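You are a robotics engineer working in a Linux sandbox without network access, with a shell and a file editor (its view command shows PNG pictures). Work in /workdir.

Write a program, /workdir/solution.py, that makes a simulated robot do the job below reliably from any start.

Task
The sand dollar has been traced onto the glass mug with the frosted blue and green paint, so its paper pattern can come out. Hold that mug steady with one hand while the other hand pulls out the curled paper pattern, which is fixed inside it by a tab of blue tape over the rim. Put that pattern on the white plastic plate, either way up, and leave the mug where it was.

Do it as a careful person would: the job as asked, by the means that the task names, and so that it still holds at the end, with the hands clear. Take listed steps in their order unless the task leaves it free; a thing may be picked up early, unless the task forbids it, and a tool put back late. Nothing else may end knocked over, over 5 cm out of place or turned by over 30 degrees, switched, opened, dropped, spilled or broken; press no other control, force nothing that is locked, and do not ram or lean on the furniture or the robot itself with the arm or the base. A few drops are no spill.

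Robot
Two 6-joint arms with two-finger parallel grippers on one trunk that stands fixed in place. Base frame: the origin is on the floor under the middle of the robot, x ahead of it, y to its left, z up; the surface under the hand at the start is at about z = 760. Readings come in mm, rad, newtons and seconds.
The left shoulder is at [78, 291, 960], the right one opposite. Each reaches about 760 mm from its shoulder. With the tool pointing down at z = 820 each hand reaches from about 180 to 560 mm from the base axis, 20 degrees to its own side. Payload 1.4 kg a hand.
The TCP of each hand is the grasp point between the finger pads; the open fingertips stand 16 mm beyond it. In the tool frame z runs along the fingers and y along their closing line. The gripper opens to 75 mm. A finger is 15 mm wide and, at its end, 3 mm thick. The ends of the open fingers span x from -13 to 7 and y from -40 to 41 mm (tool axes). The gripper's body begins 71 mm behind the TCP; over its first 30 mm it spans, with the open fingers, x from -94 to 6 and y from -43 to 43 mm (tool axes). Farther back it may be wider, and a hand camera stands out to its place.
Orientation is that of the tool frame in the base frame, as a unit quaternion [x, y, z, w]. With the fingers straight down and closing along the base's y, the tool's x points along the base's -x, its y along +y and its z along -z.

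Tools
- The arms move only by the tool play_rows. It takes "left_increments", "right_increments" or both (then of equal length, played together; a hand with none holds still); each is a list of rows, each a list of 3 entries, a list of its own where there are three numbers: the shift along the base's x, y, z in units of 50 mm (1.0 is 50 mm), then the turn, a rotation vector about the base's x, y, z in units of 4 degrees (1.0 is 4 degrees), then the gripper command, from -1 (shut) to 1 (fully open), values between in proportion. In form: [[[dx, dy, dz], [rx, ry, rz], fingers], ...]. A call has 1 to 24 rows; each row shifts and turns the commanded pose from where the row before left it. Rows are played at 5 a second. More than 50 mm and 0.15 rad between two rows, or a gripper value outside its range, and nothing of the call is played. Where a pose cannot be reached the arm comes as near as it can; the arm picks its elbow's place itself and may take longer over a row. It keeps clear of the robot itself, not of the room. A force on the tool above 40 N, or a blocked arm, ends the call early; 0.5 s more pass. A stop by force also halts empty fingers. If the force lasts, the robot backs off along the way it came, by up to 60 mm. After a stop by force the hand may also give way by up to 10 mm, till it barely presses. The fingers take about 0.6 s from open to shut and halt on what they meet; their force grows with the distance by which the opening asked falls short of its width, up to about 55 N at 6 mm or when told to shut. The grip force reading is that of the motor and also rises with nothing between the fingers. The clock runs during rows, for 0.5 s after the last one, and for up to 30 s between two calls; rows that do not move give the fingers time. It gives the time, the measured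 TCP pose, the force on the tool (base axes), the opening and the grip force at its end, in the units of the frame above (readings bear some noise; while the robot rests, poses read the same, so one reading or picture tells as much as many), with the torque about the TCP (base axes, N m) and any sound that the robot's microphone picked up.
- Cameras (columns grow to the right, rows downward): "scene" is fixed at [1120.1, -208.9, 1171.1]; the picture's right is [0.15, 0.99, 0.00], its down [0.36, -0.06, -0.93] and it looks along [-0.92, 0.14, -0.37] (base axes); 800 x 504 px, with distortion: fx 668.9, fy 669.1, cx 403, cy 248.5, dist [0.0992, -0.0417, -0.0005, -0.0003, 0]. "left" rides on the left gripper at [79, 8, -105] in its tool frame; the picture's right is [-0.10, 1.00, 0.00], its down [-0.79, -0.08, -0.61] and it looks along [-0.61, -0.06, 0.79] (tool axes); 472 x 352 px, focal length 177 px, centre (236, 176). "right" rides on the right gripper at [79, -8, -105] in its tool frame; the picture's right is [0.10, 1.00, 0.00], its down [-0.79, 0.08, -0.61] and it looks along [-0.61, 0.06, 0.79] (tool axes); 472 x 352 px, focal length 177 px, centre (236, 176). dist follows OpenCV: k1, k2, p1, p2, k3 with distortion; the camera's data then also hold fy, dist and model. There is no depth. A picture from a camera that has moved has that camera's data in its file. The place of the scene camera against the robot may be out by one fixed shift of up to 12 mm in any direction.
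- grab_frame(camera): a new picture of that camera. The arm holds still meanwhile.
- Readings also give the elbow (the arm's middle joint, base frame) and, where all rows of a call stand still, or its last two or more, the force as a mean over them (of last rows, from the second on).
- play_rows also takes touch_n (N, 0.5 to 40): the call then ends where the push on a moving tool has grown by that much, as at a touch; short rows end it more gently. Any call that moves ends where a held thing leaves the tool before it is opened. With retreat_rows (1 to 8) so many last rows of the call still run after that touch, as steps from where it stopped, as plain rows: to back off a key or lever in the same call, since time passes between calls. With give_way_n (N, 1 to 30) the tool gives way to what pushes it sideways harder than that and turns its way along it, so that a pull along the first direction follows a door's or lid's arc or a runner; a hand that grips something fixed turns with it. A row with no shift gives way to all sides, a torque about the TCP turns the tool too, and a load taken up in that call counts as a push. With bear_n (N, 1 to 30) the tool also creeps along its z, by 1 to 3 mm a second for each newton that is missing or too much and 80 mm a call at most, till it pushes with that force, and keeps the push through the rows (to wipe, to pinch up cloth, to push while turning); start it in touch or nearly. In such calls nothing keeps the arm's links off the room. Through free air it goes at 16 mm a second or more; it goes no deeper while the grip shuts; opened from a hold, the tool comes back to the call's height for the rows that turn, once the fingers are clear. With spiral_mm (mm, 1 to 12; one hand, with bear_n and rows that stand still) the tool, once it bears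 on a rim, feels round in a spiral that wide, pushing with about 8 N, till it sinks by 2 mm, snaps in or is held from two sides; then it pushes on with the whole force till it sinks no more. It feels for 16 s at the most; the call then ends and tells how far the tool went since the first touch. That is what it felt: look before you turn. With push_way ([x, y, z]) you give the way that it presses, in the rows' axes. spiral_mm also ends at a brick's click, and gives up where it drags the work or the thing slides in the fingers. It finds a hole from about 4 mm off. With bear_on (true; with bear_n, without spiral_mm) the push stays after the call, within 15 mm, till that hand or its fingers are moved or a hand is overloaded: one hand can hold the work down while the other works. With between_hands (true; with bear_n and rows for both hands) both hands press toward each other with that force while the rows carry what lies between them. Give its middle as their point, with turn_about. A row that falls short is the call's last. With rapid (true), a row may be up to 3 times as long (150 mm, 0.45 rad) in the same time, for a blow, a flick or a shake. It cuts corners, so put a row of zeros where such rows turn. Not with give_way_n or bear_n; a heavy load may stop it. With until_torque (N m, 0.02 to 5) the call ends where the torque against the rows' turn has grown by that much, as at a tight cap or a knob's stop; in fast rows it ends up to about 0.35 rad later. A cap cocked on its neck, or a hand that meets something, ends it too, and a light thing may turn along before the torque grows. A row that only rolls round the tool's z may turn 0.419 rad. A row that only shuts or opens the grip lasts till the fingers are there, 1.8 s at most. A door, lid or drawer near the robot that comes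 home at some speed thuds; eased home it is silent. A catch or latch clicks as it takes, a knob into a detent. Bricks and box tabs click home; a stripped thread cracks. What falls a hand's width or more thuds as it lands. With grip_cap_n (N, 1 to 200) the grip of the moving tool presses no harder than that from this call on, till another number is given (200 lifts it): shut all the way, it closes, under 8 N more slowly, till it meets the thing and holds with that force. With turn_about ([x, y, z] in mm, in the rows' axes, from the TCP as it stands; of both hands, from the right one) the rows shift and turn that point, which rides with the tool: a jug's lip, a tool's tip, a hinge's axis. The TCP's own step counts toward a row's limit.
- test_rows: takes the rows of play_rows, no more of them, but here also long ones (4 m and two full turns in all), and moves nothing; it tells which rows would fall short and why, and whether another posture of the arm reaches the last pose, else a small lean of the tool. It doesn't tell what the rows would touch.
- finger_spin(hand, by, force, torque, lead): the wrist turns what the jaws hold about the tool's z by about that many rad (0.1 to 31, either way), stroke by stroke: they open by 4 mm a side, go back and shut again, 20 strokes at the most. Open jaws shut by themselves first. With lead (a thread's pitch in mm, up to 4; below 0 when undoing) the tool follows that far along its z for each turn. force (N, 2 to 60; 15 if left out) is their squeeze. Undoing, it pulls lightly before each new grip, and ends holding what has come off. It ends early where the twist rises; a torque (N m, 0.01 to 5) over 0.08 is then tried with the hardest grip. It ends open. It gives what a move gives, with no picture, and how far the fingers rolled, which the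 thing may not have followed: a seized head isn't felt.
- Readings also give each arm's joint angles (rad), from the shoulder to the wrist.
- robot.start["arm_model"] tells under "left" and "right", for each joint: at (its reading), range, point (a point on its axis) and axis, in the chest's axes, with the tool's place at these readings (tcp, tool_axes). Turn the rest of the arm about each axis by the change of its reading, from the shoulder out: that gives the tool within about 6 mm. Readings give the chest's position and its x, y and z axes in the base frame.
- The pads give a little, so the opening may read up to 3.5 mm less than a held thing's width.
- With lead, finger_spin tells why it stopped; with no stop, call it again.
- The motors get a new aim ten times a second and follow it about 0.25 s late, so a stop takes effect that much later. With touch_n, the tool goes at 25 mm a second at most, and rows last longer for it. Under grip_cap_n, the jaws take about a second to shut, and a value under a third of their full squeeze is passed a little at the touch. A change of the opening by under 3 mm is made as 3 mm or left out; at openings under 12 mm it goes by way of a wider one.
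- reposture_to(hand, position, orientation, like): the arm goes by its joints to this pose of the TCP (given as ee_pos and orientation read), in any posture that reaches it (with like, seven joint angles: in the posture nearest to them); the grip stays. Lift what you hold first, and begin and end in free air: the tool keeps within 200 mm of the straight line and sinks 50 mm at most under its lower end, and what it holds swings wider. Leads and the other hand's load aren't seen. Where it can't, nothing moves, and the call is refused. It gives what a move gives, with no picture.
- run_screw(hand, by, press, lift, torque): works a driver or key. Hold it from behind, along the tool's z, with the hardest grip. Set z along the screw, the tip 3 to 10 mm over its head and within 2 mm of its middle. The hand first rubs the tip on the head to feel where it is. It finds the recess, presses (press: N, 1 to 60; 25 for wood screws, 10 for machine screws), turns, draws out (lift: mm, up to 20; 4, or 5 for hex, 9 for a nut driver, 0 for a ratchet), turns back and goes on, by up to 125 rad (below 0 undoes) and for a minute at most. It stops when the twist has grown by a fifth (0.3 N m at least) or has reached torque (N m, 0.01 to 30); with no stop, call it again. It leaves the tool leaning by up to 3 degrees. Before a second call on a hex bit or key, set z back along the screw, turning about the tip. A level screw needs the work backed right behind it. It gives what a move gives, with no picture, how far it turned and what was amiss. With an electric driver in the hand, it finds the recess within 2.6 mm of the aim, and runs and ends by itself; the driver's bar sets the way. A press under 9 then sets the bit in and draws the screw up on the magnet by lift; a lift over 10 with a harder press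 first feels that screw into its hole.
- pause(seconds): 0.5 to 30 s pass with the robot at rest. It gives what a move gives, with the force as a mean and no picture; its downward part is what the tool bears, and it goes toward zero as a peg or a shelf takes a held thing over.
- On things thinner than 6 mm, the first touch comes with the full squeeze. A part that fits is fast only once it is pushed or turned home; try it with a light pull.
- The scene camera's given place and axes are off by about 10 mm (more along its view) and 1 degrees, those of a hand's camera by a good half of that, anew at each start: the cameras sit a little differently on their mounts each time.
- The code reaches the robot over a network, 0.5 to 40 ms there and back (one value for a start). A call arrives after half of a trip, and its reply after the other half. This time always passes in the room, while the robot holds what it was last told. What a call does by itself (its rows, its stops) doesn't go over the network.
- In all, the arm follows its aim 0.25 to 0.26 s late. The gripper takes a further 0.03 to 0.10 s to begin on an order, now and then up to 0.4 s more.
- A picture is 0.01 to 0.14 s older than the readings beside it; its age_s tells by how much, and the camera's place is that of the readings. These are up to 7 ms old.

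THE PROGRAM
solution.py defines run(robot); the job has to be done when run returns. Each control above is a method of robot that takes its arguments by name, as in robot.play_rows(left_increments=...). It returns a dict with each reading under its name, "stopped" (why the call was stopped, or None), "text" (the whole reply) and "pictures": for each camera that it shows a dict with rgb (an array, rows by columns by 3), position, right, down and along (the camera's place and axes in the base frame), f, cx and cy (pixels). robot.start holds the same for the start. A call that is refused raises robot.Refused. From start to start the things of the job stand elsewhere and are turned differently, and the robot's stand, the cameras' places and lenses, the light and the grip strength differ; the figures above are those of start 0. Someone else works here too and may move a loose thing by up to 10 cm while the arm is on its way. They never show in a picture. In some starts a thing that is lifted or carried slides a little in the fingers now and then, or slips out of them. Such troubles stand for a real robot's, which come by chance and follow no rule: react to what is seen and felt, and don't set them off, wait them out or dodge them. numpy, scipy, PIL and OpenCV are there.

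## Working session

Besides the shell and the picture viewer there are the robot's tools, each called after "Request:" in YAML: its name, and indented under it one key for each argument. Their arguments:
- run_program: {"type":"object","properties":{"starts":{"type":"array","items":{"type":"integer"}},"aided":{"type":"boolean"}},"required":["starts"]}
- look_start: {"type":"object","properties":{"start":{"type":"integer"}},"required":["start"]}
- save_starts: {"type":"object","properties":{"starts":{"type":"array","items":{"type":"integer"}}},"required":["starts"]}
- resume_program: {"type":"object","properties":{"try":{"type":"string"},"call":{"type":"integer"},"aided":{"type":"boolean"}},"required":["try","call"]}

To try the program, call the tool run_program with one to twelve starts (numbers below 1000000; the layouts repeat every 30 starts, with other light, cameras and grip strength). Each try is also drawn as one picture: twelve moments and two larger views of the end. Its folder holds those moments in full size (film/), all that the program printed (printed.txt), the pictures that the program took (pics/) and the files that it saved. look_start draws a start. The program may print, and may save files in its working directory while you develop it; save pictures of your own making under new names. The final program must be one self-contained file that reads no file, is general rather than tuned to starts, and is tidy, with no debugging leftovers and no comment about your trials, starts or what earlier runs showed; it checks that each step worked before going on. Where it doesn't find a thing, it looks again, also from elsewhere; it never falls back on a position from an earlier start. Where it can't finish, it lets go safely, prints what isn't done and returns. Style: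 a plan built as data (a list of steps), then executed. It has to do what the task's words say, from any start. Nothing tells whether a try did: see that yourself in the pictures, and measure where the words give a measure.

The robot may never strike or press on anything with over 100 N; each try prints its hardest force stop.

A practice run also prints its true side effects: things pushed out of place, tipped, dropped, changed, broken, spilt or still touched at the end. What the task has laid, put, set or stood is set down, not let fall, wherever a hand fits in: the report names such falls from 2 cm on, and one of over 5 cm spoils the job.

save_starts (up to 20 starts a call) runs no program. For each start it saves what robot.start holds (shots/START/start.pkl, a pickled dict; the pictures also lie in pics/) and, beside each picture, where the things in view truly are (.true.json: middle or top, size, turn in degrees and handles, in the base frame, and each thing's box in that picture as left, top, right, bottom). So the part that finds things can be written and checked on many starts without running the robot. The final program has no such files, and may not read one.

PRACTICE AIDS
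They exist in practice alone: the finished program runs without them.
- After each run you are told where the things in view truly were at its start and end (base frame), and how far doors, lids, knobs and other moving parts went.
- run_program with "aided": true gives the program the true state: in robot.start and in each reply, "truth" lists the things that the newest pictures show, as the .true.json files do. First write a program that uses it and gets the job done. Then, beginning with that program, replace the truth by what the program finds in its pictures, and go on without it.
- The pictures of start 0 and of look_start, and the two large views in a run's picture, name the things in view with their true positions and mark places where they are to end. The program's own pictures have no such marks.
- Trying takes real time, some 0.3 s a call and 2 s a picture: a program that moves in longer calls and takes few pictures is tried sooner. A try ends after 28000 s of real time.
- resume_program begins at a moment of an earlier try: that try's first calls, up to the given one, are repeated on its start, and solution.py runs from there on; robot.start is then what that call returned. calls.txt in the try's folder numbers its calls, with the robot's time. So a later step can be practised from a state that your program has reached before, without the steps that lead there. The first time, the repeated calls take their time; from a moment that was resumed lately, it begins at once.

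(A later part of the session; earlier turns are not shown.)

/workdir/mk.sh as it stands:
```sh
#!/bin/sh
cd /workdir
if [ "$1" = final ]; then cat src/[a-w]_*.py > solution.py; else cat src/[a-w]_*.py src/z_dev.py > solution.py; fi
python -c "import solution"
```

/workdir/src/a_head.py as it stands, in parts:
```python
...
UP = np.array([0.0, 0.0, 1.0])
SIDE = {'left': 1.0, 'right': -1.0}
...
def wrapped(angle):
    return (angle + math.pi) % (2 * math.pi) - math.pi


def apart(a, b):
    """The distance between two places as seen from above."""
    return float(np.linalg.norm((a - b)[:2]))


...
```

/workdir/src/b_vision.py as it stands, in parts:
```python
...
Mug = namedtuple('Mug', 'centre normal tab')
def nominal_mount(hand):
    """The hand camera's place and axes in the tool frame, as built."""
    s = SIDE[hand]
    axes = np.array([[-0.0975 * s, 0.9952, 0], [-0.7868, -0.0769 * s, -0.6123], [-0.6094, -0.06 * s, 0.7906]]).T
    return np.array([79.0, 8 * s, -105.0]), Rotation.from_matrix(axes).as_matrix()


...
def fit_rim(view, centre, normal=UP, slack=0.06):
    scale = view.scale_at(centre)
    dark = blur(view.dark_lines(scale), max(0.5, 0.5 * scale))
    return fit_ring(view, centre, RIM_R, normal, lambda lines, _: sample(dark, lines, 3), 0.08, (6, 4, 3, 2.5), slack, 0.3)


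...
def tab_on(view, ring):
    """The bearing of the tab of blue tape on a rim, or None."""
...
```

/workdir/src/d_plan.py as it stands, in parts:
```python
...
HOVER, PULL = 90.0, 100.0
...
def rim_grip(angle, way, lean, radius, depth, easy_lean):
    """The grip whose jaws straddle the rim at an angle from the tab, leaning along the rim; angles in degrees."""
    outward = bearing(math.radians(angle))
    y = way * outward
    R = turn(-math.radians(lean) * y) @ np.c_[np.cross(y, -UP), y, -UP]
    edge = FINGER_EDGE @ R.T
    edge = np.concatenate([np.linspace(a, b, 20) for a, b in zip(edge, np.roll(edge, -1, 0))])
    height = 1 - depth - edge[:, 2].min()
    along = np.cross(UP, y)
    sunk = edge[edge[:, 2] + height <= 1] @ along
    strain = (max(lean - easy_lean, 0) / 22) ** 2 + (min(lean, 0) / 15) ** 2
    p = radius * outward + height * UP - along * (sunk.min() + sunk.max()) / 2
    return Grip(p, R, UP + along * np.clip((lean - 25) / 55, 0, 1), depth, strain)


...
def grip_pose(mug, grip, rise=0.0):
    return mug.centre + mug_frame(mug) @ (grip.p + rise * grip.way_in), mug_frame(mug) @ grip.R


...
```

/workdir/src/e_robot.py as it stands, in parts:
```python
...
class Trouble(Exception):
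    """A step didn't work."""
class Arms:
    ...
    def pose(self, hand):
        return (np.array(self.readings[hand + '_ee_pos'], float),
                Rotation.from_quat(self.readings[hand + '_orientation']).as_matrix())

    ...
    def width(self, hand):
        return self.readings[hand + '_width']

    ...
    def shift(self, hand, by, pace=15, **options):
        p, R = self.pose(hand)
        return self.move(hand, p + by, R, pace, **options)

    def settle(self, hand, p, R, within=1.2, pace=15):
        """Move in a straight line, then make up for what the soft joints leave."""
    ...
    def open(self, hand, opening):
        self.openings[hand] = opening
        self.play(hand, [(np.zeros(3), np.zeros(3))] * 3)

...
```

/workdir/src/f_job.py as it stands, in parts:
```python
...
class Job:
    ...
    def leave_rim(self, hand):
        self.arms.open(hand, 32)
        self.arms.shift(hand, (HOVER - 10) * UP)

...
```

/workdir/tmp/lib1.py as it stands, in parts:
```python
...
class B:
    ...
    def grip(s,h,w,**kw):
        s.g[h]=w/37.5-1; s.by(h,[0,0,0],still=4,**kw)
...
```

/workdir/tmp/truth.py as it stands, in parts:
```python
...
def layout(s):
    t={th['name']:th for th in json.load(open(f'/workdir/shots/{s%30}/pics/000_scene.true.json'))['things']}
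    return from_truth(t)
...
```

```bash
cd /workdir; cat src/e_robot.py src/f_job.py src/z_dev.py
```

```text
# ------------------------------------------------------------------ moving

class Trouble(Exception):
    """A step didn't work."""


class Arms:
    """The robot's two arms and their cameras."""

    def __init__(self, robot):
        self.robot, self.readings = robot, robot.start
        self.openings = {hand: 75.0 for hand in SIDE}
        self.mounts = {hand: nominal_mount(hand) + (0.0,) for hand in SIDE}

    def pose(self, hand):
        return (np.array(self.readings[hand + '_ee_pos'], float),
                Rotation.from_quat(self.readings[hand + '_orientation']).as_matrix())

    def joints(self, hand):
        return joints_for(hand, *self.pose(hand))

    def balls(self, hand):
        return arm_at(hand, self.joints(hand))[2]

    def width(self, hand):
        return self.readings[hand + '_width']

    def view(self, hand):
        """What a hand's camera sees now; its mount is measured anew till the fingers' outline fits well."""
        picture = self.robot.grab_frame(camera=hand)['pictures'][hand]
        if self.mounts[hand][2] < 0.9 and self.width(hand) > 60:
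            measured = calibrate_mount(View(picture, *nominal_mount(hand)), self.width(hand))
            if measured[2] > max(self.mounts[hand][2], 0.6):
                self.mounts[hand] = measured
        (p, R), (place, axes, _) = self.pose(hand), self.mounts[hand]
        view = View(picture, p + R @ place, R @ axes)
        view.free = clear_of_hand(View(picture, place, axes), self.width(hand))
        return view

    def levelled(self, hand, ring, height):
        """Where a level ring that a hand sees truly lies: its slant in the picture is an error in the hand's reading."""
        p = self.pose(hand)[0]
        centre = p + (ring.centre - p) @ tilt_to(ring.normal)
        return np.r_[centre[:2], height] if abs(centre[2] - height) < 30 else None

    def play(self, hand, steps, **options):
        """Play shifts and turns of a tool; tells whether a touch that was asked for ended them."""
        rows = [[(shift / 50).tolist(), (np.degrees(rotvec) / 4).tolist(), self.openings[hand] / 37.5 - 1]
                for shift, rotvec in steps]
        for first in range(0, len(rows), 24):
            try:
                self.readings = self.robot.play_rows(**{hand + '_increments': rows[first:first + 24]}, **options)
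            except self.robot.Refused as refusal:
                raise Trouble(f'the {hand} arm refused to move: {refusal}') from None
            stop = self.readings['stopped']
            if stop and 'touch_n' in options and 'held thing' not in stop:
                return True
            if stop:
                raise Trouble(stop)
        return False

    def follow(self, hand, places, axes, pace, **options):
        """Move along closely spaced poses that begin at the present one, at up to a pace in mm a row."""
        turns = Rotation.from_matrix(axes)
        lengths = np.maximum(np.linalg.norm(np.diff(places, axis=0), axis=1), 280 * (turns[1:] * turns[:-1].inv()).magnitude())
        along = np.r_[0, np.cumsum(lengths + 1e-6)]
        count = math.ceil(along[-1] / pace)
        shares = np.ones(1) if count == 1 else np.r_[0.5, np.ones(count - 1), 0.5]
        stops = np.clip(np.r_[0, np.cumsum(shares)] / shares.sum(), 0, 1) * along[-1]
        places = np.stack([np.interp(stops, along, column) for column in places.T], 1)
        turns = Slerp(along, turns)(stops)
        return self.play(hand, list(zip(np.diff(places, axis=0), (turns[1:] * turns[:-1].inv()).as_rotvec())), **options)

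    def move(self, hand, p, R, pace=15, **options):
        """Move in a straight line."""
        here, axes = self.pose(hand)
        return self.follow(hand, np.array([here, p]), np.array([axes, R]), pace, **options)

    def shift(self, hand, by, pace=15, **options):
        p, R = self.pose(hand)
        return self.move(hand, p + by, R, pace, **options)

    def settle(self, hand, p, R, within=1.2, pace=15):
        """Move in a straight line, then make up for what the soft joints leave."""
        self.move(hand, p, R, pace)
        for attempt in range(5):
            here, axes = self.pose(hand)
            miss, skew = np.linalg.norm(p - here), np.linalg.norm(turn_between(axes, R))
            if miss > 20 or (miss < within and (skew < 0.03 or attempt > 1)):
                break
            self.move(hand, p, R if skew > 0.02 and attempt < 2 else axes, pace)
        if np.linalg.norm(p - self.pose(hand)[0]) > within + 5:
            raise Trouble(f"the {hand} hand didn't get to its place")

    def travel(self, hand, goal, mug, load=np.zeros((0, 3)), pace=35):
        """Go to joint angles, with a load given as points in the tool frame, clear of other arm, mug, table and trunk."""
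        other, radii = self.balls(OTHER[hand]), np.r_[BALL_RADII, np.full(len(load), 8)]

        def gaps(q):
            p, R, balls = arm_at(hand, q)
            loaded = np.concatenate([balls, p[..., None, :] + load @ np.swapaxes(R, -1, -2)], -2)
            height = table_gap(loaded, radii)
            return np.stack([arm_gap(loaded, other, radii), mug_gap(loaded, mug, radii) if mug else height, height,
                             trunk_gap(balls)], -1)

        corners = find_route(self.joints(hand), goal, gaps, np.array([30, 40, 130, 25]))
        if corners is None or gaps(goal)[0] < 5:
            raise Trouble(f'the {hand} arm has no clear way')
        q = np.concatenate([np.linspace(a, b, 30) for a, b in zip(corners, corners[1:])])
        self.follow(hand, *arm_at(hand, q)[:2], pace)

    def open(self, hand, opening):
        self.openings[hand] = opening
        self.play(hand, [(np.zeros(3), np.zeros(3))] * 3)

    def shut(self, hand, force):
        """Close the fingers with a force at the most; gives the width of what they hold."""
        self.openings[hand] = 0.0
        self.play(hand, [(np.zeros(3), np.zeros(3))] * 7, grip_cap_n=force)
        return self.width(hand)


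# ------------------------------------------------------------------ the job

AREA = (np.array([230.0, -560.0]), np.array([700.0, 520.0]))
LOOK_AT = [(440, 130), (440, -220), (470, 340), (520, -30), (450, -420), (330, 20), (580, 180), (330, 260), (570, -250)]
ON_RIM, IN_HAND, ON_PLATE, LOST = 'on the rim', 'in the hand', 'on the plate', 'lost'


def in_area(place):
    return place is not None and (AREA[0] < place[:2]).all() and (place[:2] < AREA[1]).all()


class Job:
    """What is known of the things, and the steps that work on them."""

    def __init__(self, robot):
        self.arms = Arms(robot)
        self.mug = self.plate = self.roles = None
        self.pattern = ON_RIM
        self.carrier, self.held = None, np.zeros((0, 3))
        self.fetched = self.home = None
        self.aloft = None

    # -------------------------------------------------------------- getting about

    def go(self, hand, goal):
        loaded = hand == self.carrier
        self.arms.travel(hand, goal, self.mug, self.held if loaded else self.held[:0], 25 if loaded else 35)

    def park(self, hand):
        if np.abs(self.arms.joints(hand) - PARKED[hand]).max() > 0.15:
            self.go(hand, PARKED[hand])

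    def look_at(self, target, distance, hands=SIDE):
        """A view of a place from the nearest hand that can get one: (hand, view), or None."""
        for hand in sorted(hands, key=lambda hand: apart(target, base_of(hand))):
            goal = lookout(hand, target, distance)
            if goal is not None:
                if arm_gap(arm_at(hand, goal)[2], self.arms.balls(OTHER[hand])) < 60:
                    self.park(OTHER[hand])
                self.go(hand, goal)
                return hand, self.arms.view(hand)
        return None

    def views(self, first=None):
        """Views of the table, from one place after another."""
        if first is None:
            yield from ((hand, self.arms.view(hand)) for hand in SIDE)
        for x, y in ([] if first is None else [first[:2]]) + LOOK_AT:
            look = self.look_at(np.array([x, y, 810.0]), 330)
            if look:
                yield look

    # -------------------------------------------------------------- finding the things

    def plate_seen(self, hand, view):
        places = (self.arms.levelled(hand, ring, PLATE_RIM_Z) for ring in plates_in(view, *AREA) if ring.support > 0.6)
        return next(filter(in_area, places), None)

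    def mug_seen(self, hand, view, support):
        """The mug as a hand sees it and as it truly stands, and whether the tab is on its rim; or None."""
        for ring in rims_in(view, *AREA):
            centre, tab = self.arms.levelled(hand, ring, RIM_Z), tab_on(view, ring)
            if ring.support < support or not in_area(centre) or (self.plate is not None and apart(centre, self.plate) < 110):
                continue
            if tab is not None or (self.mug and apart(centre, self.mug.centre) < 130):
                angle = self.mug.tab if tab is None else tab
                return Mug(ring.centre, ring.normal, angle), Mug(centre, UP, angle), tab is not None
        return None

    def find_plate(self):
        for look in self.views(self.plate):
            plate = self.plate_seen(*look)
            if plate is not None:
                self.plate = plate
                return
        raise Trouble("the plate isn't to be seen")

    def find_mug(self):
        for look in self.views(self.mug and self.mug.centre):
            glimpse = self.mug_seen(*look, 0.33)
            close = glimpse and self.look_at(glimpse[1].centre, 225)
            sight = close and self.mug_seen(*close, 0.5)
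            if sight:
                _, self.mug, taped = sight
                if self.pattern != IN_HAND:
                    self.pattern = ON_RIM if taped else LOST
                return
        raise Trouble("the mug isn't to be seen")

    # -------------------------------------------------------------- working at the mug

    def straddle_rim(self, hand, grip):
        """Bring the open fingers down over the rim, looking again on the way; gives the mug as that hand sees it."""
        arms = self.arms
        arms.openings[hand] = 32.0
        self.go(hand, joints_for(hand, *grip_pose(self.mug, grip, HOVER)))
        sight = self.mug_seen(hand, arms.view(hand), 0.35)
        if not sight:
            raise Trouble(f"the {hand} hand doesn't see the mug")
        seen, mug, _ = sight
        if apart(mug.centre, self.mug.centre) > 28 or abs(wrapped(mug.tab - self.mug.tab)) > 0.3:
            raise Trouble('the mug stands elsewhere now')
        for rise in (62, grip.depth + 19):
            arms.settle(hand, *grip_pose(seen, grip, rise), within=2.5)
            view = arms.view(hand)
            height = (view.place - seen.centre) @ seen.normal
            if height > 28:
                ring = fit_rim(view, seen.centre, seen.normal, 0.02)
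                if ring.support < 0.25 or np.linalg.norm(ring.centre - seen.centre) > 12:
                    raise Trouble('the mug stands elsewhere now')
                tab = tab_on(view, ring) if height > 60 else None
                seen = Mug(ring.centre, ring.normal, tab if tab is not None and abs(wrapped(tab - seen.tab)) < 0.2 else seen.tab)
        arms.settle(hand, *grip_pose(seen, grip))
        return seen

    def take_mug(self, hand, grip, force):
        self.park(OTHER[hand])
        seen = self.straddle_rim(hand, grip)
        if not 2 < self.arms.shut(hand, force) < 9:
            raise Trouble("the fingers missed the mug's wall")
        return seen

    def leave_rim(self, hand):
        self.arms.open(hand, 32)
        self.arms.shift(hand, (HOVER - 10) * UP)

    def set_mug_down(self):
        """Lower the carried mug till the table takes it."""
        hand, height = self.aloft
        for _ in range(4):
            above = self.arms.pose(hand)[0][2] - height
            if above < -5 or (self.arms.shift(hand, -(above + 8) * UP, 4, touch_n=7) and self.arms.pose(hand)[0][2] < height + 4):
                break
        self.aloft = None

    def carry_mug(self, hand, p, R):
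        """Lift the gripped mug a little, set it down with the tool at a pose, and let go."""
        arms = self.arms
        here, axes = arms.pose(hand)
        self.aloft = hand, here[2]
        arms.settle(hand, here + 14 * UP, axes, within=3, pace=6)
        arms.settle(hand, p + 14 * UP, R, within=2.5, pace=12)
        self.aloft = hand, p[2]
        self.set_mug_down()
        self.leave_rim(hand)

    def fetch_mug(self):
        self.roles = choose_roles(self.mug, self.plate)
        if self.roles:
            return
        fetch = choose_fetch(self.mug, self.plate)
        if not fetch:
            raise Trouble("the hands can't reach the mug")
        seen = self.take_mug(fetch.hand, fetch.grip, 45)
        self.home = self.home or self.mug
        self.fetched = fetch
        spin = turn((fetch.target.tab - self.mug.tab) * UP)
        p, R = self.arms.pose(fetch.hand)
        target = grip_pose(fetch.target, fetch.grip)[0]
        self.home_pose = p, R
        self.carry_mug(fetch.hand, np.r_[target[:2], (p[2] + target[2]) / 2], spin @ R)
        self.mug = fetch.target
        self.find_mug()
        self.roles = choose_roles(self.mug, self.plate) or choose_roles(fetch.target, self.plate)

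    def return_mug(self):
        fetch = self.fetched
        self.take_mug(fetch.hand, fetch.grip, 45)
        self.carry_mug(fetch.hand, *self.home_pose)
        self.mug = self.home
        self.find_mug_again()

    def find_mug_again(self):
        pattern = self.pattern
        self.find_mug()
        self.pattern = pattern
        if apart(self.mug.centre, self.home.centre) > 25:
            raise Trouble("the mug isn't back in its place")
        self.home = None

    def hold_mug(self):
        self.take_mug(self.roles.holder, self.roles.hold, 25)

    def pull_pattern(self):
        arms, hand, pinch = self.arms, self.roles.puller, self.roles.pinch
        seen = self.straddle_rim(hand, pinch)
        if not 2 < arms.width(self.roles.holder) < 9:
            raise Trouble('the mug is no longer held')
        if not 7 < arms.shut(hand, 25) < 14:
            raise Trouble('the fingers missed the tab')
        p, R = arms.pose(hand)
        self.pattern, self.carrier, self.held = IN_HAND, hand, (PATTERN @ mug_frame(seen).T + seen.centre - p) @ R
        for rise, inward in ((18, 0), (45, 4), (72, 6), (100, 6)):
            arms.move(hand, p + mug_frame(seen) @ [-inward, 0, rise], R, 8)
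        if not 6 < arms.width(hand) < 14:
            raise Trouble('the tab slipped out of the fingers')

    def release_mug(self):
        self.leave_rim(self.roles.holder)

    # -------------------------------------------------------------- working at the plate

    def lay_pattern(self):
        arms, hand = self.arms, self.carrier
        self.park(OTHER[hand])
        laying = choose_laying(hand, self.held, self.plate, self.mug)
        if not laying:
            raise Trouble("the plate is out of the hand's reach")
        floor = np.r_[self.plate[:2], PLATE_FLOOR_Z]
        self.go(hand, joints_for(hand, floor + laying.p + 80 * UP, laying.R))
        rings = plates_in(arms.view(hand), floor[:2] - 110, floor[:2] + 110)
        plate = arms.levelled(hand, rings[0], PLATE_RIM_Z) if rings else None
        if plate is None or apart(plate, self.plate) > 35:
            raise Trouble('the plate stands elsewhere now')
        ring = rings[0]
        for rise in (35, 0):
            slant = tilt_to(ring.normal)
            arms.settle(hand, ring.centre + slant @ (laying.p + (rise + PLATE_FLOOR_Z - PLATE_RIM_Z) * UP), slant @ laying.R, within=2)
            if rise:
                closer = fit_plate(arms.view(hand), ring.centre, ring.normal, 0.02)
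                if closer.support < 0.25 or np.linalg.norm(closer.centre - ring.centre) > 15:
                    raise Trouble('the plate stands elsewhere now')
                ring = closer
        arms.open(hand, 18)
        self.pattern, self.carrier = ON_PLATE, None
        arms.open(hand, LET_GO_OPENING)
        arms.shift(hand, slant @ way_back(laying.R), 8)
        arms.shift(hand, 65 * UP)

    def check_pattern(self):
        self.look_at(self.plate, 260)

    def clear_hands(self):
        for hand in SIDE:
            self.park(hand)

    def back_off(self):
        """After a trouble: set the mug down, let go of all but the pattern, and raise the hands."""
        if self.aloft:
            self.set_mug_down()
        if self.carrier and self.arms.width(self.carrier) < 4:
            self.pattern, self.carrier = LOST, None
        for hand in sorted(SIDE, key=lambda hand: hand != (self.roles and self.roles.puller)):
            if hand != self.carrier and self.arms.openings[hand] < 20:
                self.arms.open(hand, 32)
            below = RIM_Z + HOVER - self.arms.pose(hand)[0][2]
            if below > 10:
                self.arms.shift(hand, min(below, 100) * UP)


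Step = namedtuple('Step', 'name action needed')

PLAN = [
    Step('find the plate', Job.find_plate, lambda job: True),
    Step('find the mug', Job.find_mug, lambda job: True),
    Step('have the mug within reach of both hands', Job.fetch_mug, lambda job: job.pattern == ON_RIM),
    Step('hold the mug', Job.hold_mug, lambda job: job.pattern == ON_RIM),
    Step('pull the pattern out', Job.pull_pattern, lambda job: job.pattern == ON_RIM),
    Step('let go of the mug', Job.release_mug, lambda job: job.roles and job.arms.openings[job.roles.holder] == 0),
    Step('lay the pattern on the plate', Job.lay_pattern, lambda job: job.pattern == IN_HAND),
    Step('see that the pattern lies on the plate', Job.check_pattern, lambda job: True),
    Step('put the mug back where it was', Job.return_mug, lambda job: job.home is not None),
    Step('take the hands clear', Job.clear_hands, lambda job: True),
]


def run(robot):
    job = Job(robot)
    for _ in range(4):
        try:
            for step in PLAN:
                if step.needed(job):
                    step.action(job)
            print('Done.')
            return
        except Trouble as trouble:
            print(f"Couldn't {step.name}: {trouble}")
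            job.back_off()


# ---- development hooks
import pickle, os
np.set_printoptions(precision=1,suppress=True,linewidth=190)
LOG=[]; _run=run
def _t(arms): return 't%.0f'%arms.readings['time_s']
def _wrap(cls,name,after):
    f=getattr(cls,name)
    def g(self,*a,**k):
        r=f(self,*a,**k); after(self,r,*a,**k); return r
    setattr(cls,name,g)
_wrap(Arms,'view',lambda s,v,h:LOG.append((h,v.rgb.astype(np.uint8),v.f,v.middle,v.place,v.axes,v.free.astype(bool),s.pose(h),s.readings['time_s'])))
_wrap(Arms,'shut',lambda s,w,h,f:print('   ',_t(s),'shut',h,w,s.readings[h+'_grip_force'],s.pose(h)[0]))
_wrap(Job,'mug_seen',lambda s,r,h,v,sup:print('   ',_t(s.arms),'mug',h,r and (r[1].centre[:2],round(math.degrees(r[1].tab)),r[2],'read',r[0].centre,np.degrees(r[0].normal[:2]))))
_wrap(Job,'plate_seen',lambda s,r,h,v:print('   ',_t(s.arms),'plate',h,r))
_play=Arms.play
def _p(self,hand,steps,**o):
    try: return _play(self,hand,steps,**o)
    finally:
        x=[l for l in self.readings.get('text','').split('\n') if l and not l.startswith(('left','right','chest','time','truth'))]
        if x or 'touch_n' in o: print('   ',_t(self),hand,self.pose(hand)[0],self.readings[hand+'_force'],self.width(hand),x)
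Arms.play=_p
def _fw(name):
    f=globals()[name]
    def g(view,centre,normal=UP,slack=0.06):
        r=f(view,centre,normal,slack)
        if slack<0.05: print('       ',name,r.centre-centre,np.degrees(r.normal[:2]),'sup %.2f h %.0f'%(r.support,(view.place-r.centre)@r.normal))
        return r
    globals()[name]=g
_fw('fit_rim'); _fw('fit_plate')
def _d(g): return (round(math.degrees(math.atan2(g.p[1],g.p[0]))%360),round(math.degrees(math.asin(-g.R[2,0]))))
def _step(st):
    def act(job):
        print(_t(job.arms),st.name)
        st.action(job)
        if st.action is Job.fetch_mug and job.roles: print('    roles',job.roles.puller,'%.1f'%job.roles.cost,_d(job.roles.pinch),_d(job.roles.hold),[round(job.arms.mounts[h][2],2) for h in SIDE])
    return st._replace(action=act)
PLAN=[_step(s) for s in PLAN]
def run(robot):
    try: _run(robot)
    finally: pickle.dump(LOG,open('log.pkl','wb'))
```

View /workdir/start0/pics/000_scene.png

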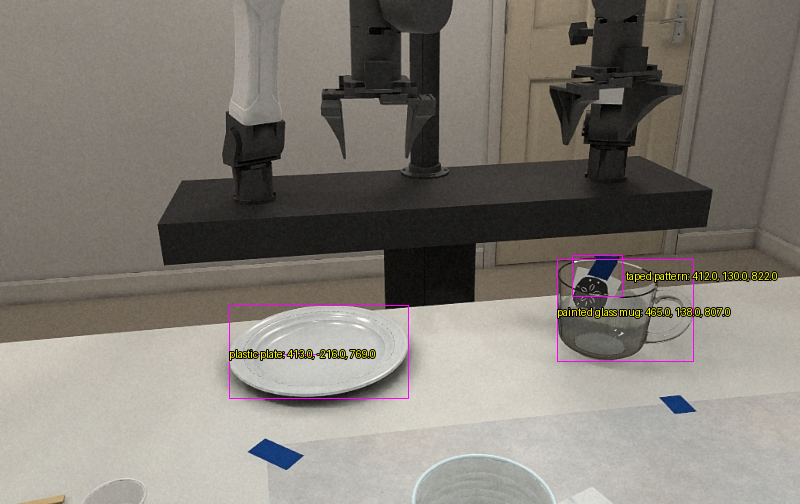

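```bash
cd /workdir; cat tmp/v.py tmp/lib.py tmp/truth.py tmp/o.py; ls runs/010_start0 runs/010_start0/*/ | head -80; cat runs/010_start0/printed.txt
```

```text
from lib import *
def load(run):
    out=[]
    for h,rgb,f,mid,place,axes,free,pose,t in pickle.load(open(f'/workdir/runs/{run}/log.pkl','rb')):
        v=View(dict(rgb=rgb,f=f,cx=mid[0]+.5,cy=mid[1]+.5),place,axes); v.free=free.astype(np.float32); v.hand=h; v.pose=pose; v.t=t; out.append(v)
    return out
def sheet(vs,cols=3,draw=None):
    ims=[]
    for v in vs:
        im=np.ascontiguousarray(v.rgb[...,::-1].astype(np.uint8))
        if draw: draw(v,im)
        cv2.putText(im,'%s %.0f'%(v.hand,v.t),(4,345),0,.6,(0,0,255),2); ims.append(im)
    while len(ims)%cols: ims.append(ims[0]*0)
    cv2.imwrite('/workdir/tmp/z.png',np.vstack([np.hstack(ims[i:i+cols]) for i in range(0,len(ims),cols)]))
def ring(v,im,c,r,n=UP,col=(0,0,255)):
    for u in v.project(circle(c,r,n)): cv2.circle(im,(int(u[0]+.5),int(u[1]+.5)),0,col,-1)
if __name__=='__main__':
    vs=load(sys.argv[1]); print([(i,v.hand[0],round(v.t)) for i,v in enumerate(vs)])
    if len(sys.argv)>2: vs=[vs[int(i)] for i in sys.argv[2].split(',')]
    sheet(vs)
import sys,glob,time,pickle; sys.path.insert(0,'/workdir/tmp')
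exec(''.join(open(f).read() for f in sorted(glob.glob('/workdir/src/[a-w]_*.py'))))
from truth import *
np.set_printoptions(precision=1,suppress=True,linewidth=170)
import json,numpy as np
def layout(s):
    t={th['name']:th for th in json.load(open(f'/workdir/shots/{s%30}/pics/000_scene.true.json'))['things']}
    return from_truth(t)
def from_truth(t):
    m=t['painted glass mug']; yaw=np.radians(m['yaw'])
    return np.r_[np.array(m['centre'][:2])+20.5*np.array([np.cos(yaw),np.sin(yaw)]),853.],yaw-np.radians(83.5),np.r_[t['plastic plate']['centre'][:2],778.]
from lib import *
def d(g): 
    return (round(math.degrees(math.atan2(g.p[1],g.p[0]))%360),round(math.degrees(math.asin(-g.R[2,0]))))
for s in range(30):
    c,tab,plate=layout(s); mug=Mug(c,UP,tab); t=time.time(); r=choose_roles(mug,plate); pre=''
    if not r:
        f=choose_fetch(mug,plate)
        if not f: print(s,None); continue
        pre='FETCH %s %s %s %.0f cost %.1f'%(f.hand,d(f.grip),f.target.centre-c,math.degrees(f.target.tab-tab),f.cost); mug=f.target; r=choose_roles(mug,plate)
    held=(PATTERN-r.pinch.p)@r.pinch.R; l=choose_laying(r.puller,held,plate,mug)
    z=l.R[:,2]
    print(s,r.puller,'cost %.1f'%r.cost,d(r.pinch),d(r.hold),'| lay %.1f'%l.cost,'head %.0f pitch %.0f'%(math.degrees(math.atan2(z[1],z[0])),math.degrees(math.asin(-z[2]))),'com %.0f'%(held@l.R.T+l.p)[:,2].mean(),pre,'%.1fs'%(time.time()-t))
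runs/010_start0:
calls.txt
film
film.png
log.pkl
pics
printed.txt
solution.py

runs/010_start0/film/:
00_0s.png
01_8s.png
02_19s.png
03_25s.png
04_31s.png
05_41s.png
06_47s.png
07_61s.png
08_67s.png
09_73s.png
10_84s.png
11_84s.png

runs/010_start0/pics/:
000_left.json
000_left.png
000_right.json
000_right.png
000_scene.json
000_scene.png
001_left.json
001_left.png
002_left.json
002_left.png
004_left.json
004_left.png
008_right.json
008_right.png
014_right.json
014_right.png
017_right.json
017_right.png
027_left.json
027_left.png
031_left.json
031_left.png
034_left.json
034_left.png
054_left.json
054_left.png
060_left.json
060_left.png
073_right.json
073_right.png
t0 find the plate
    t0 plate left [ 399.2 -204.1  777. ]
t0 find the mug
    t0 mug left (array([454. , 120.2]), 154, True, 'read', array([447.5, 120. , 845.6]), array([2.6, 0.1]))
    t4 mug left (array([457.5, 125.8]), 153, True, 'read', array([452.6, 125.8, 851.6]), array([2.5, 0. ]))
t4 have the mug within reach of both hands
    roles left 6.4 (3, -12) (166, 38) [np.float64(1.0), 0.0]
t4 hold the mug
    t11 mug right (array([462.7, 123.6]), 155, True, 'read', array([465.3, 123.7, 860.7]), array([-1.8, -0.1]))
        fit_rim [ 1.9 -1.9  0.7] [-2.   0.1] sup 0.66 h 96
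        fit_rim [-1.4  0.3 -0.4] [-2.   0.2] sup 0.61 h 72
    t25 shut right 4.2 28.1 [507.7  89.3 862.8]
t25 pull the pattern out
    t28 mug left (array([467.5, 123.9]), 142, True, 'read', array([461.3, 121.6, 852.5]), array([3.6, 1.3]))
        fit_rim [1.6 2.9 2.2] [3.4 1.1] sup 0.59 h 182
        fit_rim [ 1.2  0.4 -0.1] [3.2 1.3] sup 0.67 h 152
    t41 shut left 11.4 20.8 [420.7 156.7 864.2]
    t42 left [422.5 157.  873.6] [-1.8, 0.3, -1.9] 10.6 ['heard: pop']
t47 let go of the mug
t50 lay the pattern on the plate
        fit_plate [ 0.6 -0.9 -0. ] [ 0.2 -0.5] sup 0.60 h 82
t73 see that the pattern lies on the plate
t81 take the hands clear
Done.
```

```bash
cd /workdir; cat src/y_exp.py; cd tmp; python o.py; python - <<'E'
from lib import *
for s in range(30):
    c,tab,plate=layout(s); print(s,c[:2],round(math.degrees(wrapped(tab))),plate[:2], round(apart(c,plate)))
E
```

```text
def truth(robot):
    r=robot.grab_frame(camera='scene'); m={x['name']:x for x in r['truth']}['painted glass mug']; yaw=np.radians(m['yaw'])
    return Mug(np.r_[np.array(m['centre'][:2])+20.5*np.array([np.cos(yaw),np.sin(yaw)]),853.],UP,yaw-np.radians(83.5)),m['tilt']
def run(robot):
    job=Job(robot); arms=job.arms
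    for h in SIDE: arms.view(h)
    job.mug,_=truth(robot); job.clear_hands(); rng=np.random.default_rng(int(job.mug.centre[0]))
    for hand in SIDE:
      for lean in (0,22,38,54):
        for off in (0,5,10) if lean else (-5,0,5):
            job.mug,_=truth(robot)
            c=[(a,w) for a in range(100,231,5) for w in (-1,1)]
            gs=[rim_grip(a,w,lean,RIM_R,HOLD_DEPTH,22) for a,w in c]
            ok=np.nonzero(np.isfinite(grip_options(hand,job.mug,gs)[0]))[0]
            if not len(ok): continue
            k=rng.choice(ok); g=gs[k]; a,w=c[k]; g=g._replace(p=g.p+off*np.cross(UP,g.R[:,1]))
            try:
                job.take_mug(hand,g,25); m,tilt=truth(robot); wd=arms.width(hand)
                arms.open(hand,32); arms.shift(hand,80*g.way_in@mug_frame(job.mug).T)
                print('RES',hand,'lean',lean,'off',off,'angle',a,'way',w,'turn',round(math.degrees(wrapped(m.tab-job.mug.tab))),'shift %.0f'%apart(m.centre,job.mug.centre),'tilt',tilt,'w',wd)
            except Trouble as t: print('RES',hand,lean,off,t); job.back_off()
0 left cost 6.4 (4, 0) (181, 38) | lay 5.8 head -45 pitch 33 com 24  0.7s
1 right cost 8.3 (355, 54) (144, 30) | lay 4.4 head 45 pitch 39 com 18  0.2s
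2 right cost 9.0 (354, 36) (156, 54) | lay 4.5 head 15 pitch 39 com 19  0.2s
3 right cost 5.5 (355, 30) (223, -10) | lay 5.0 head 45 pitch 39 com 21 FETCH left (130, 22) [0. 0. 0.] 40 cost 6.9 1.6s
4 right cost 6.9 (354, 48) (193, -10) | lay 4.8 head 45 pitch 39 com 20  0.2s
5 left cost 6.4 (4, 0) (181, 38) | lay 5.8 head -45 pitch 33 com 24  0.2s
6 right cost 6.2 (355, 42) (178, -10) | lay 5.2 head 75 pitch 39 com 21  0.3s
7 left cost 7.6 (4, 12) (214, 54) | lay 6.1 head -75 pitch 28 com 25  0.2s
8 left cost 6.7 (3, -12) (167, 46) | lay 5.2 head -45 pitch 33 com 22  0.2s
9 left cost 8.1 (357, -12) (233, 62) | lay 4.2 head -60 pitch 28 com 17  0.2s
10 left cost 9.4 (355, 18) (182, 62) | lay 5.5 head 15 pitch 39 com 23  0.2s
11 left cost 7.4 (5, 18) (156, 54) | lay 5.6 head -75 pitch 39 com 23  0.1s
12 right cost 6.6 (357, -12) (201, 54) | lay 4.3 head -45 pitch 28 com 17 FETCH right (90, 14) [0. 0. 0.] 65 cost 8.8 3.7s
13 left cost 8.8 (355, 54) (121, 38) | lay 4.4 head -30 pitch 39 com 18  0.1s
14 right cost 6.6 (357, -12) (204, 38) | lay 6.2 head -45 pitch 39 com 25  1.3s
15 right cost 7.0 (5, 42) (204, 38) | lay 3.8 head 15 pitch 28 com 16  0.3s
16 left cost 7.1 (4, 0) (181, 38) | lay 7.2 head -60 pitch 54 com 29  0.4s
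17 right cost 6.7 (5, 54) (192, -10) | lay 3.8 head 30 pitch 33 com 16 FETCH left (90, 22) [-64.1 -28.1   0. ] -20 cost 8.9 4.4s
18 right cost 6.8 (356, 12) (173, 46) | lay 5.8 head 30 pitch 39 com 24  0.2s
19 left cost 7.5 (5, 24) (199, 54) | lay 4.6 head -45 pitch 33 com 19  0.1s
20 right cost 6.9 (5, 54) (207, -10) | lay 3.8 head 15 pitch 33 com 16 FETCH left (90, 14) [ -69.2 -144.2    0. ] 0 cost 10.4 5.2s
21 left cost 6.9 (4, 12) (197, 46) | lay 5.2 head -60 pitch 33 com 20  0.3s
22 right cost 6.6 (357, -12) (203, 46) | lay 4.3 head -60 pitch 28 com 17  0.2s
23 left cost 7.9 (4, 12) (182, 46) | lay 7.5 head -45 pitch 54 com 30  0.3s
24 left cost 6.9 (4, 0) (181, 38) | lay 6.6 head -90 pitch 33 com 24  0.2s
25 right cost 5.5 (5, 42) (177, -10) | lay 3.9 head 45 pitch 28 com 16 FETCH left (90, 22) [-68.3 -15.2   0. ] -20 cost 7.7 3.3s
26 left cost 5.8 (4, -6) (166, 38) | lay 5.4 head -30 pitch 33 com 22  0.7s
27 left cost 8.0 (4, 6) (169, 54) | lay 5.9 head -60 pitch 28 com 19  0.2s
28 right cost 6.7 (5, 18) (173, 46) | lay 4.8 head 30 pitch 33 com 20  0.2s
29 left cost 6.6 (4, 0) (181, 38) | lay 5.8 head -45 pitch 33 com 24  0.2s
0 [453.8 120.8] 154 [ 413. -216.] 339
1 [492.1 128.7] -96 [ 432. -132.] 268
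2 [572.6 -63. ] -48 [ 518. -360.] 302
3 [430.8 118.2] -119 [ 460. -245.] 364
4 [447.8  40.8] -48 [ 408. -276.] 319
5 [352.8 211.8] 129 [ 411. -113.] 330
6 [359.4  51.9] -52 [ 346. -288.] 340
7 [398.1 258.9] 67 [ 355. -153.] 414
8 [461.7  57.3] 162 [ 416. -342.] 402
9 [468.  -10.5] 131 [ 411. -302.] 297
10 [465.7 281.2] -35 [476. -61.] 342
11 [392.3  84.4] 25 [ 414. -302.] 387
12 [ 514.6 -190. ] 123 [ 461. -407.] 224
13 [460.   86.6] -147 [ 545. -208.] 307
14 [367.  24.] -130 [ 407. -233.] 260
15 [490.1 121.7] 178 [ 520. -273.] 396
16 [426.   83.5] 131 [ 387. -164.] 251
17 [524.3 271.2] -158 [441. -18.] 301
18 [408.5 -88.3] -102 [ 441. -378.] 291
19 [531.  117.5] 62 [ 481. -248.] 369
20 [545.  383.7] 167 [506. -13.] 399
21 [401.   59.5] 62 [ 434. -273.] 334
22 [471.7 -29.4] -154 [ 409. -374.] 350
23 [421.5  -3.4] 101 [ 403. -192.] 189
24 [365.1 155. ] 120 [ 352. -141.] 296
25 [525.3 195.2] -158 [ 428. -200.] 407
26 [342.9  -8.6] 124 [ 433. -314.] 318
27 [493.4 223.8] 149 [ 455. -120.] 346
28 [427.3  28.9] -161 [ 463. -300.] 331
29 [431.6 119.3] 115 [ 415. -220.] 340
```

```bash
cd /workdir; python - <<'E'
import re
def sub(f,a,b):
    s=open(f).read(); assert s.count(a)==1,(f,a,s.count(a)); open(f,'w').write(s.replace(a,b))
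sub('src/d_plan.py',"""    p = radius * outward + height * UP - along * (sunk.min() + sunk.max()) / 2
""","""    pad_middle = (sunk.min() + sunk.max()) / 2 - min(3.3 * math.sin(math.radians(lean)), 2.5)
    p = radius * outward + height * UP - pad_middle * along
""")
sub('src/e_robot.py',"""        self.mounts = {hand: nominal_mount(hand) + (0.0,) for hand in SIDE}
""","""        self.mounts = {hand: nominal_mount(hand) + (0.0,) for hand in SIDE}
        for hand in SIDE:
            self.view(hand)
""")
sub('src/e_robot.py',"""            if miss > 20 or (miss < within and (skew < 0.03 or attempt > 1)):""","""            if miss > (20 if attempt < 2 else 7) or (miss < within and (skew < 0.03 or attempt > 1)):""")
sub('src/f_job.py',"""        self.aloft = None

    # -------------------------------------------------------------- getting about""","""        self.aloft = None
        self.way_out = {hand: None for hand in SIDE}

    # -------------------------------------------------------------- getting about""")
sub('src/f_job.py',"""        for rise in (62, grip.depth + 19):
            arms.settle(hand, *grip_pose(seen, grip, rise), within=2.5)
            view = arms.view(hand)
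            height = (view.place - seen.centre) @ seen.normal
            if height > 28:
                ring = fit_rim(view, seen.centre, seen.normal, 0.02)
                if ring.support < 0.25 or np.linalg.norm(ring.centre - seen.centre) > 12:
                    raise Trouble('the mug stands elsewhere now')
                tab = tab_on(view, ring) if height > 60 else None
                seen = Mug(ring.centre, ring.normal, tab if tab is not None and abs(wrapped(tab - seen.tab)) < 0.2 else seen.tab)
""","""        self.way_out[hand] = grip.way_in @ grip.R
        for rise in (62, grip.depth + 19):
            arms.settle(hand, *grip_pose(seen, grip, rise), within=2.5)
            view = arms.view(hand)
            height = (view.place - seen.centre) @ seen.normal
            ring = fit_rim(view, seen.centre, seen.normal, 0.02)
            if height > 28 and ring.support > 0.25 and np.linalg.norm(ring.centre - seen.centre) < 12:
                tab = tab_on(view, ring) if height > 60 else None
                seen = Mug(ring.centre, ring.normal, tab if tab is not None and abs(wrapped(tab - seen.tab)) < 0.2 else seen.tab)
            elif height > 50:
                raise Trouble('the mug stands elsewhere now')
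""")
sub('src/f_job.py',"""        self.arms.shift(hand, (HOVER - 10) * UP)
""","""        self.arms.shift(hand, (HOVER - 10) * self.arms.pose(hand)[1] @ self.way_out[hand])
        self.way_out[hand] = None
""")
sub('src/f_job.py',"""        if not 6 < arms.width(hand) < 14:
            raise Trouble('the tab slipped""","""        self.way_out[hand] = None
        if not 6 < arms.width(hand) < 14:
            raise Trouble('the tab slipped""")
sub('src/f_job.py',"""            if hand != self.carrier and self.arms.openings[hand] < 20:
                self.arms.open(hand, 32)
""","""            if hand != self.carrier and self.way_out[hand] is not None:
                self.leave_rim(hand)
""")
E
./mk.sh
```

```text
(no output)
```

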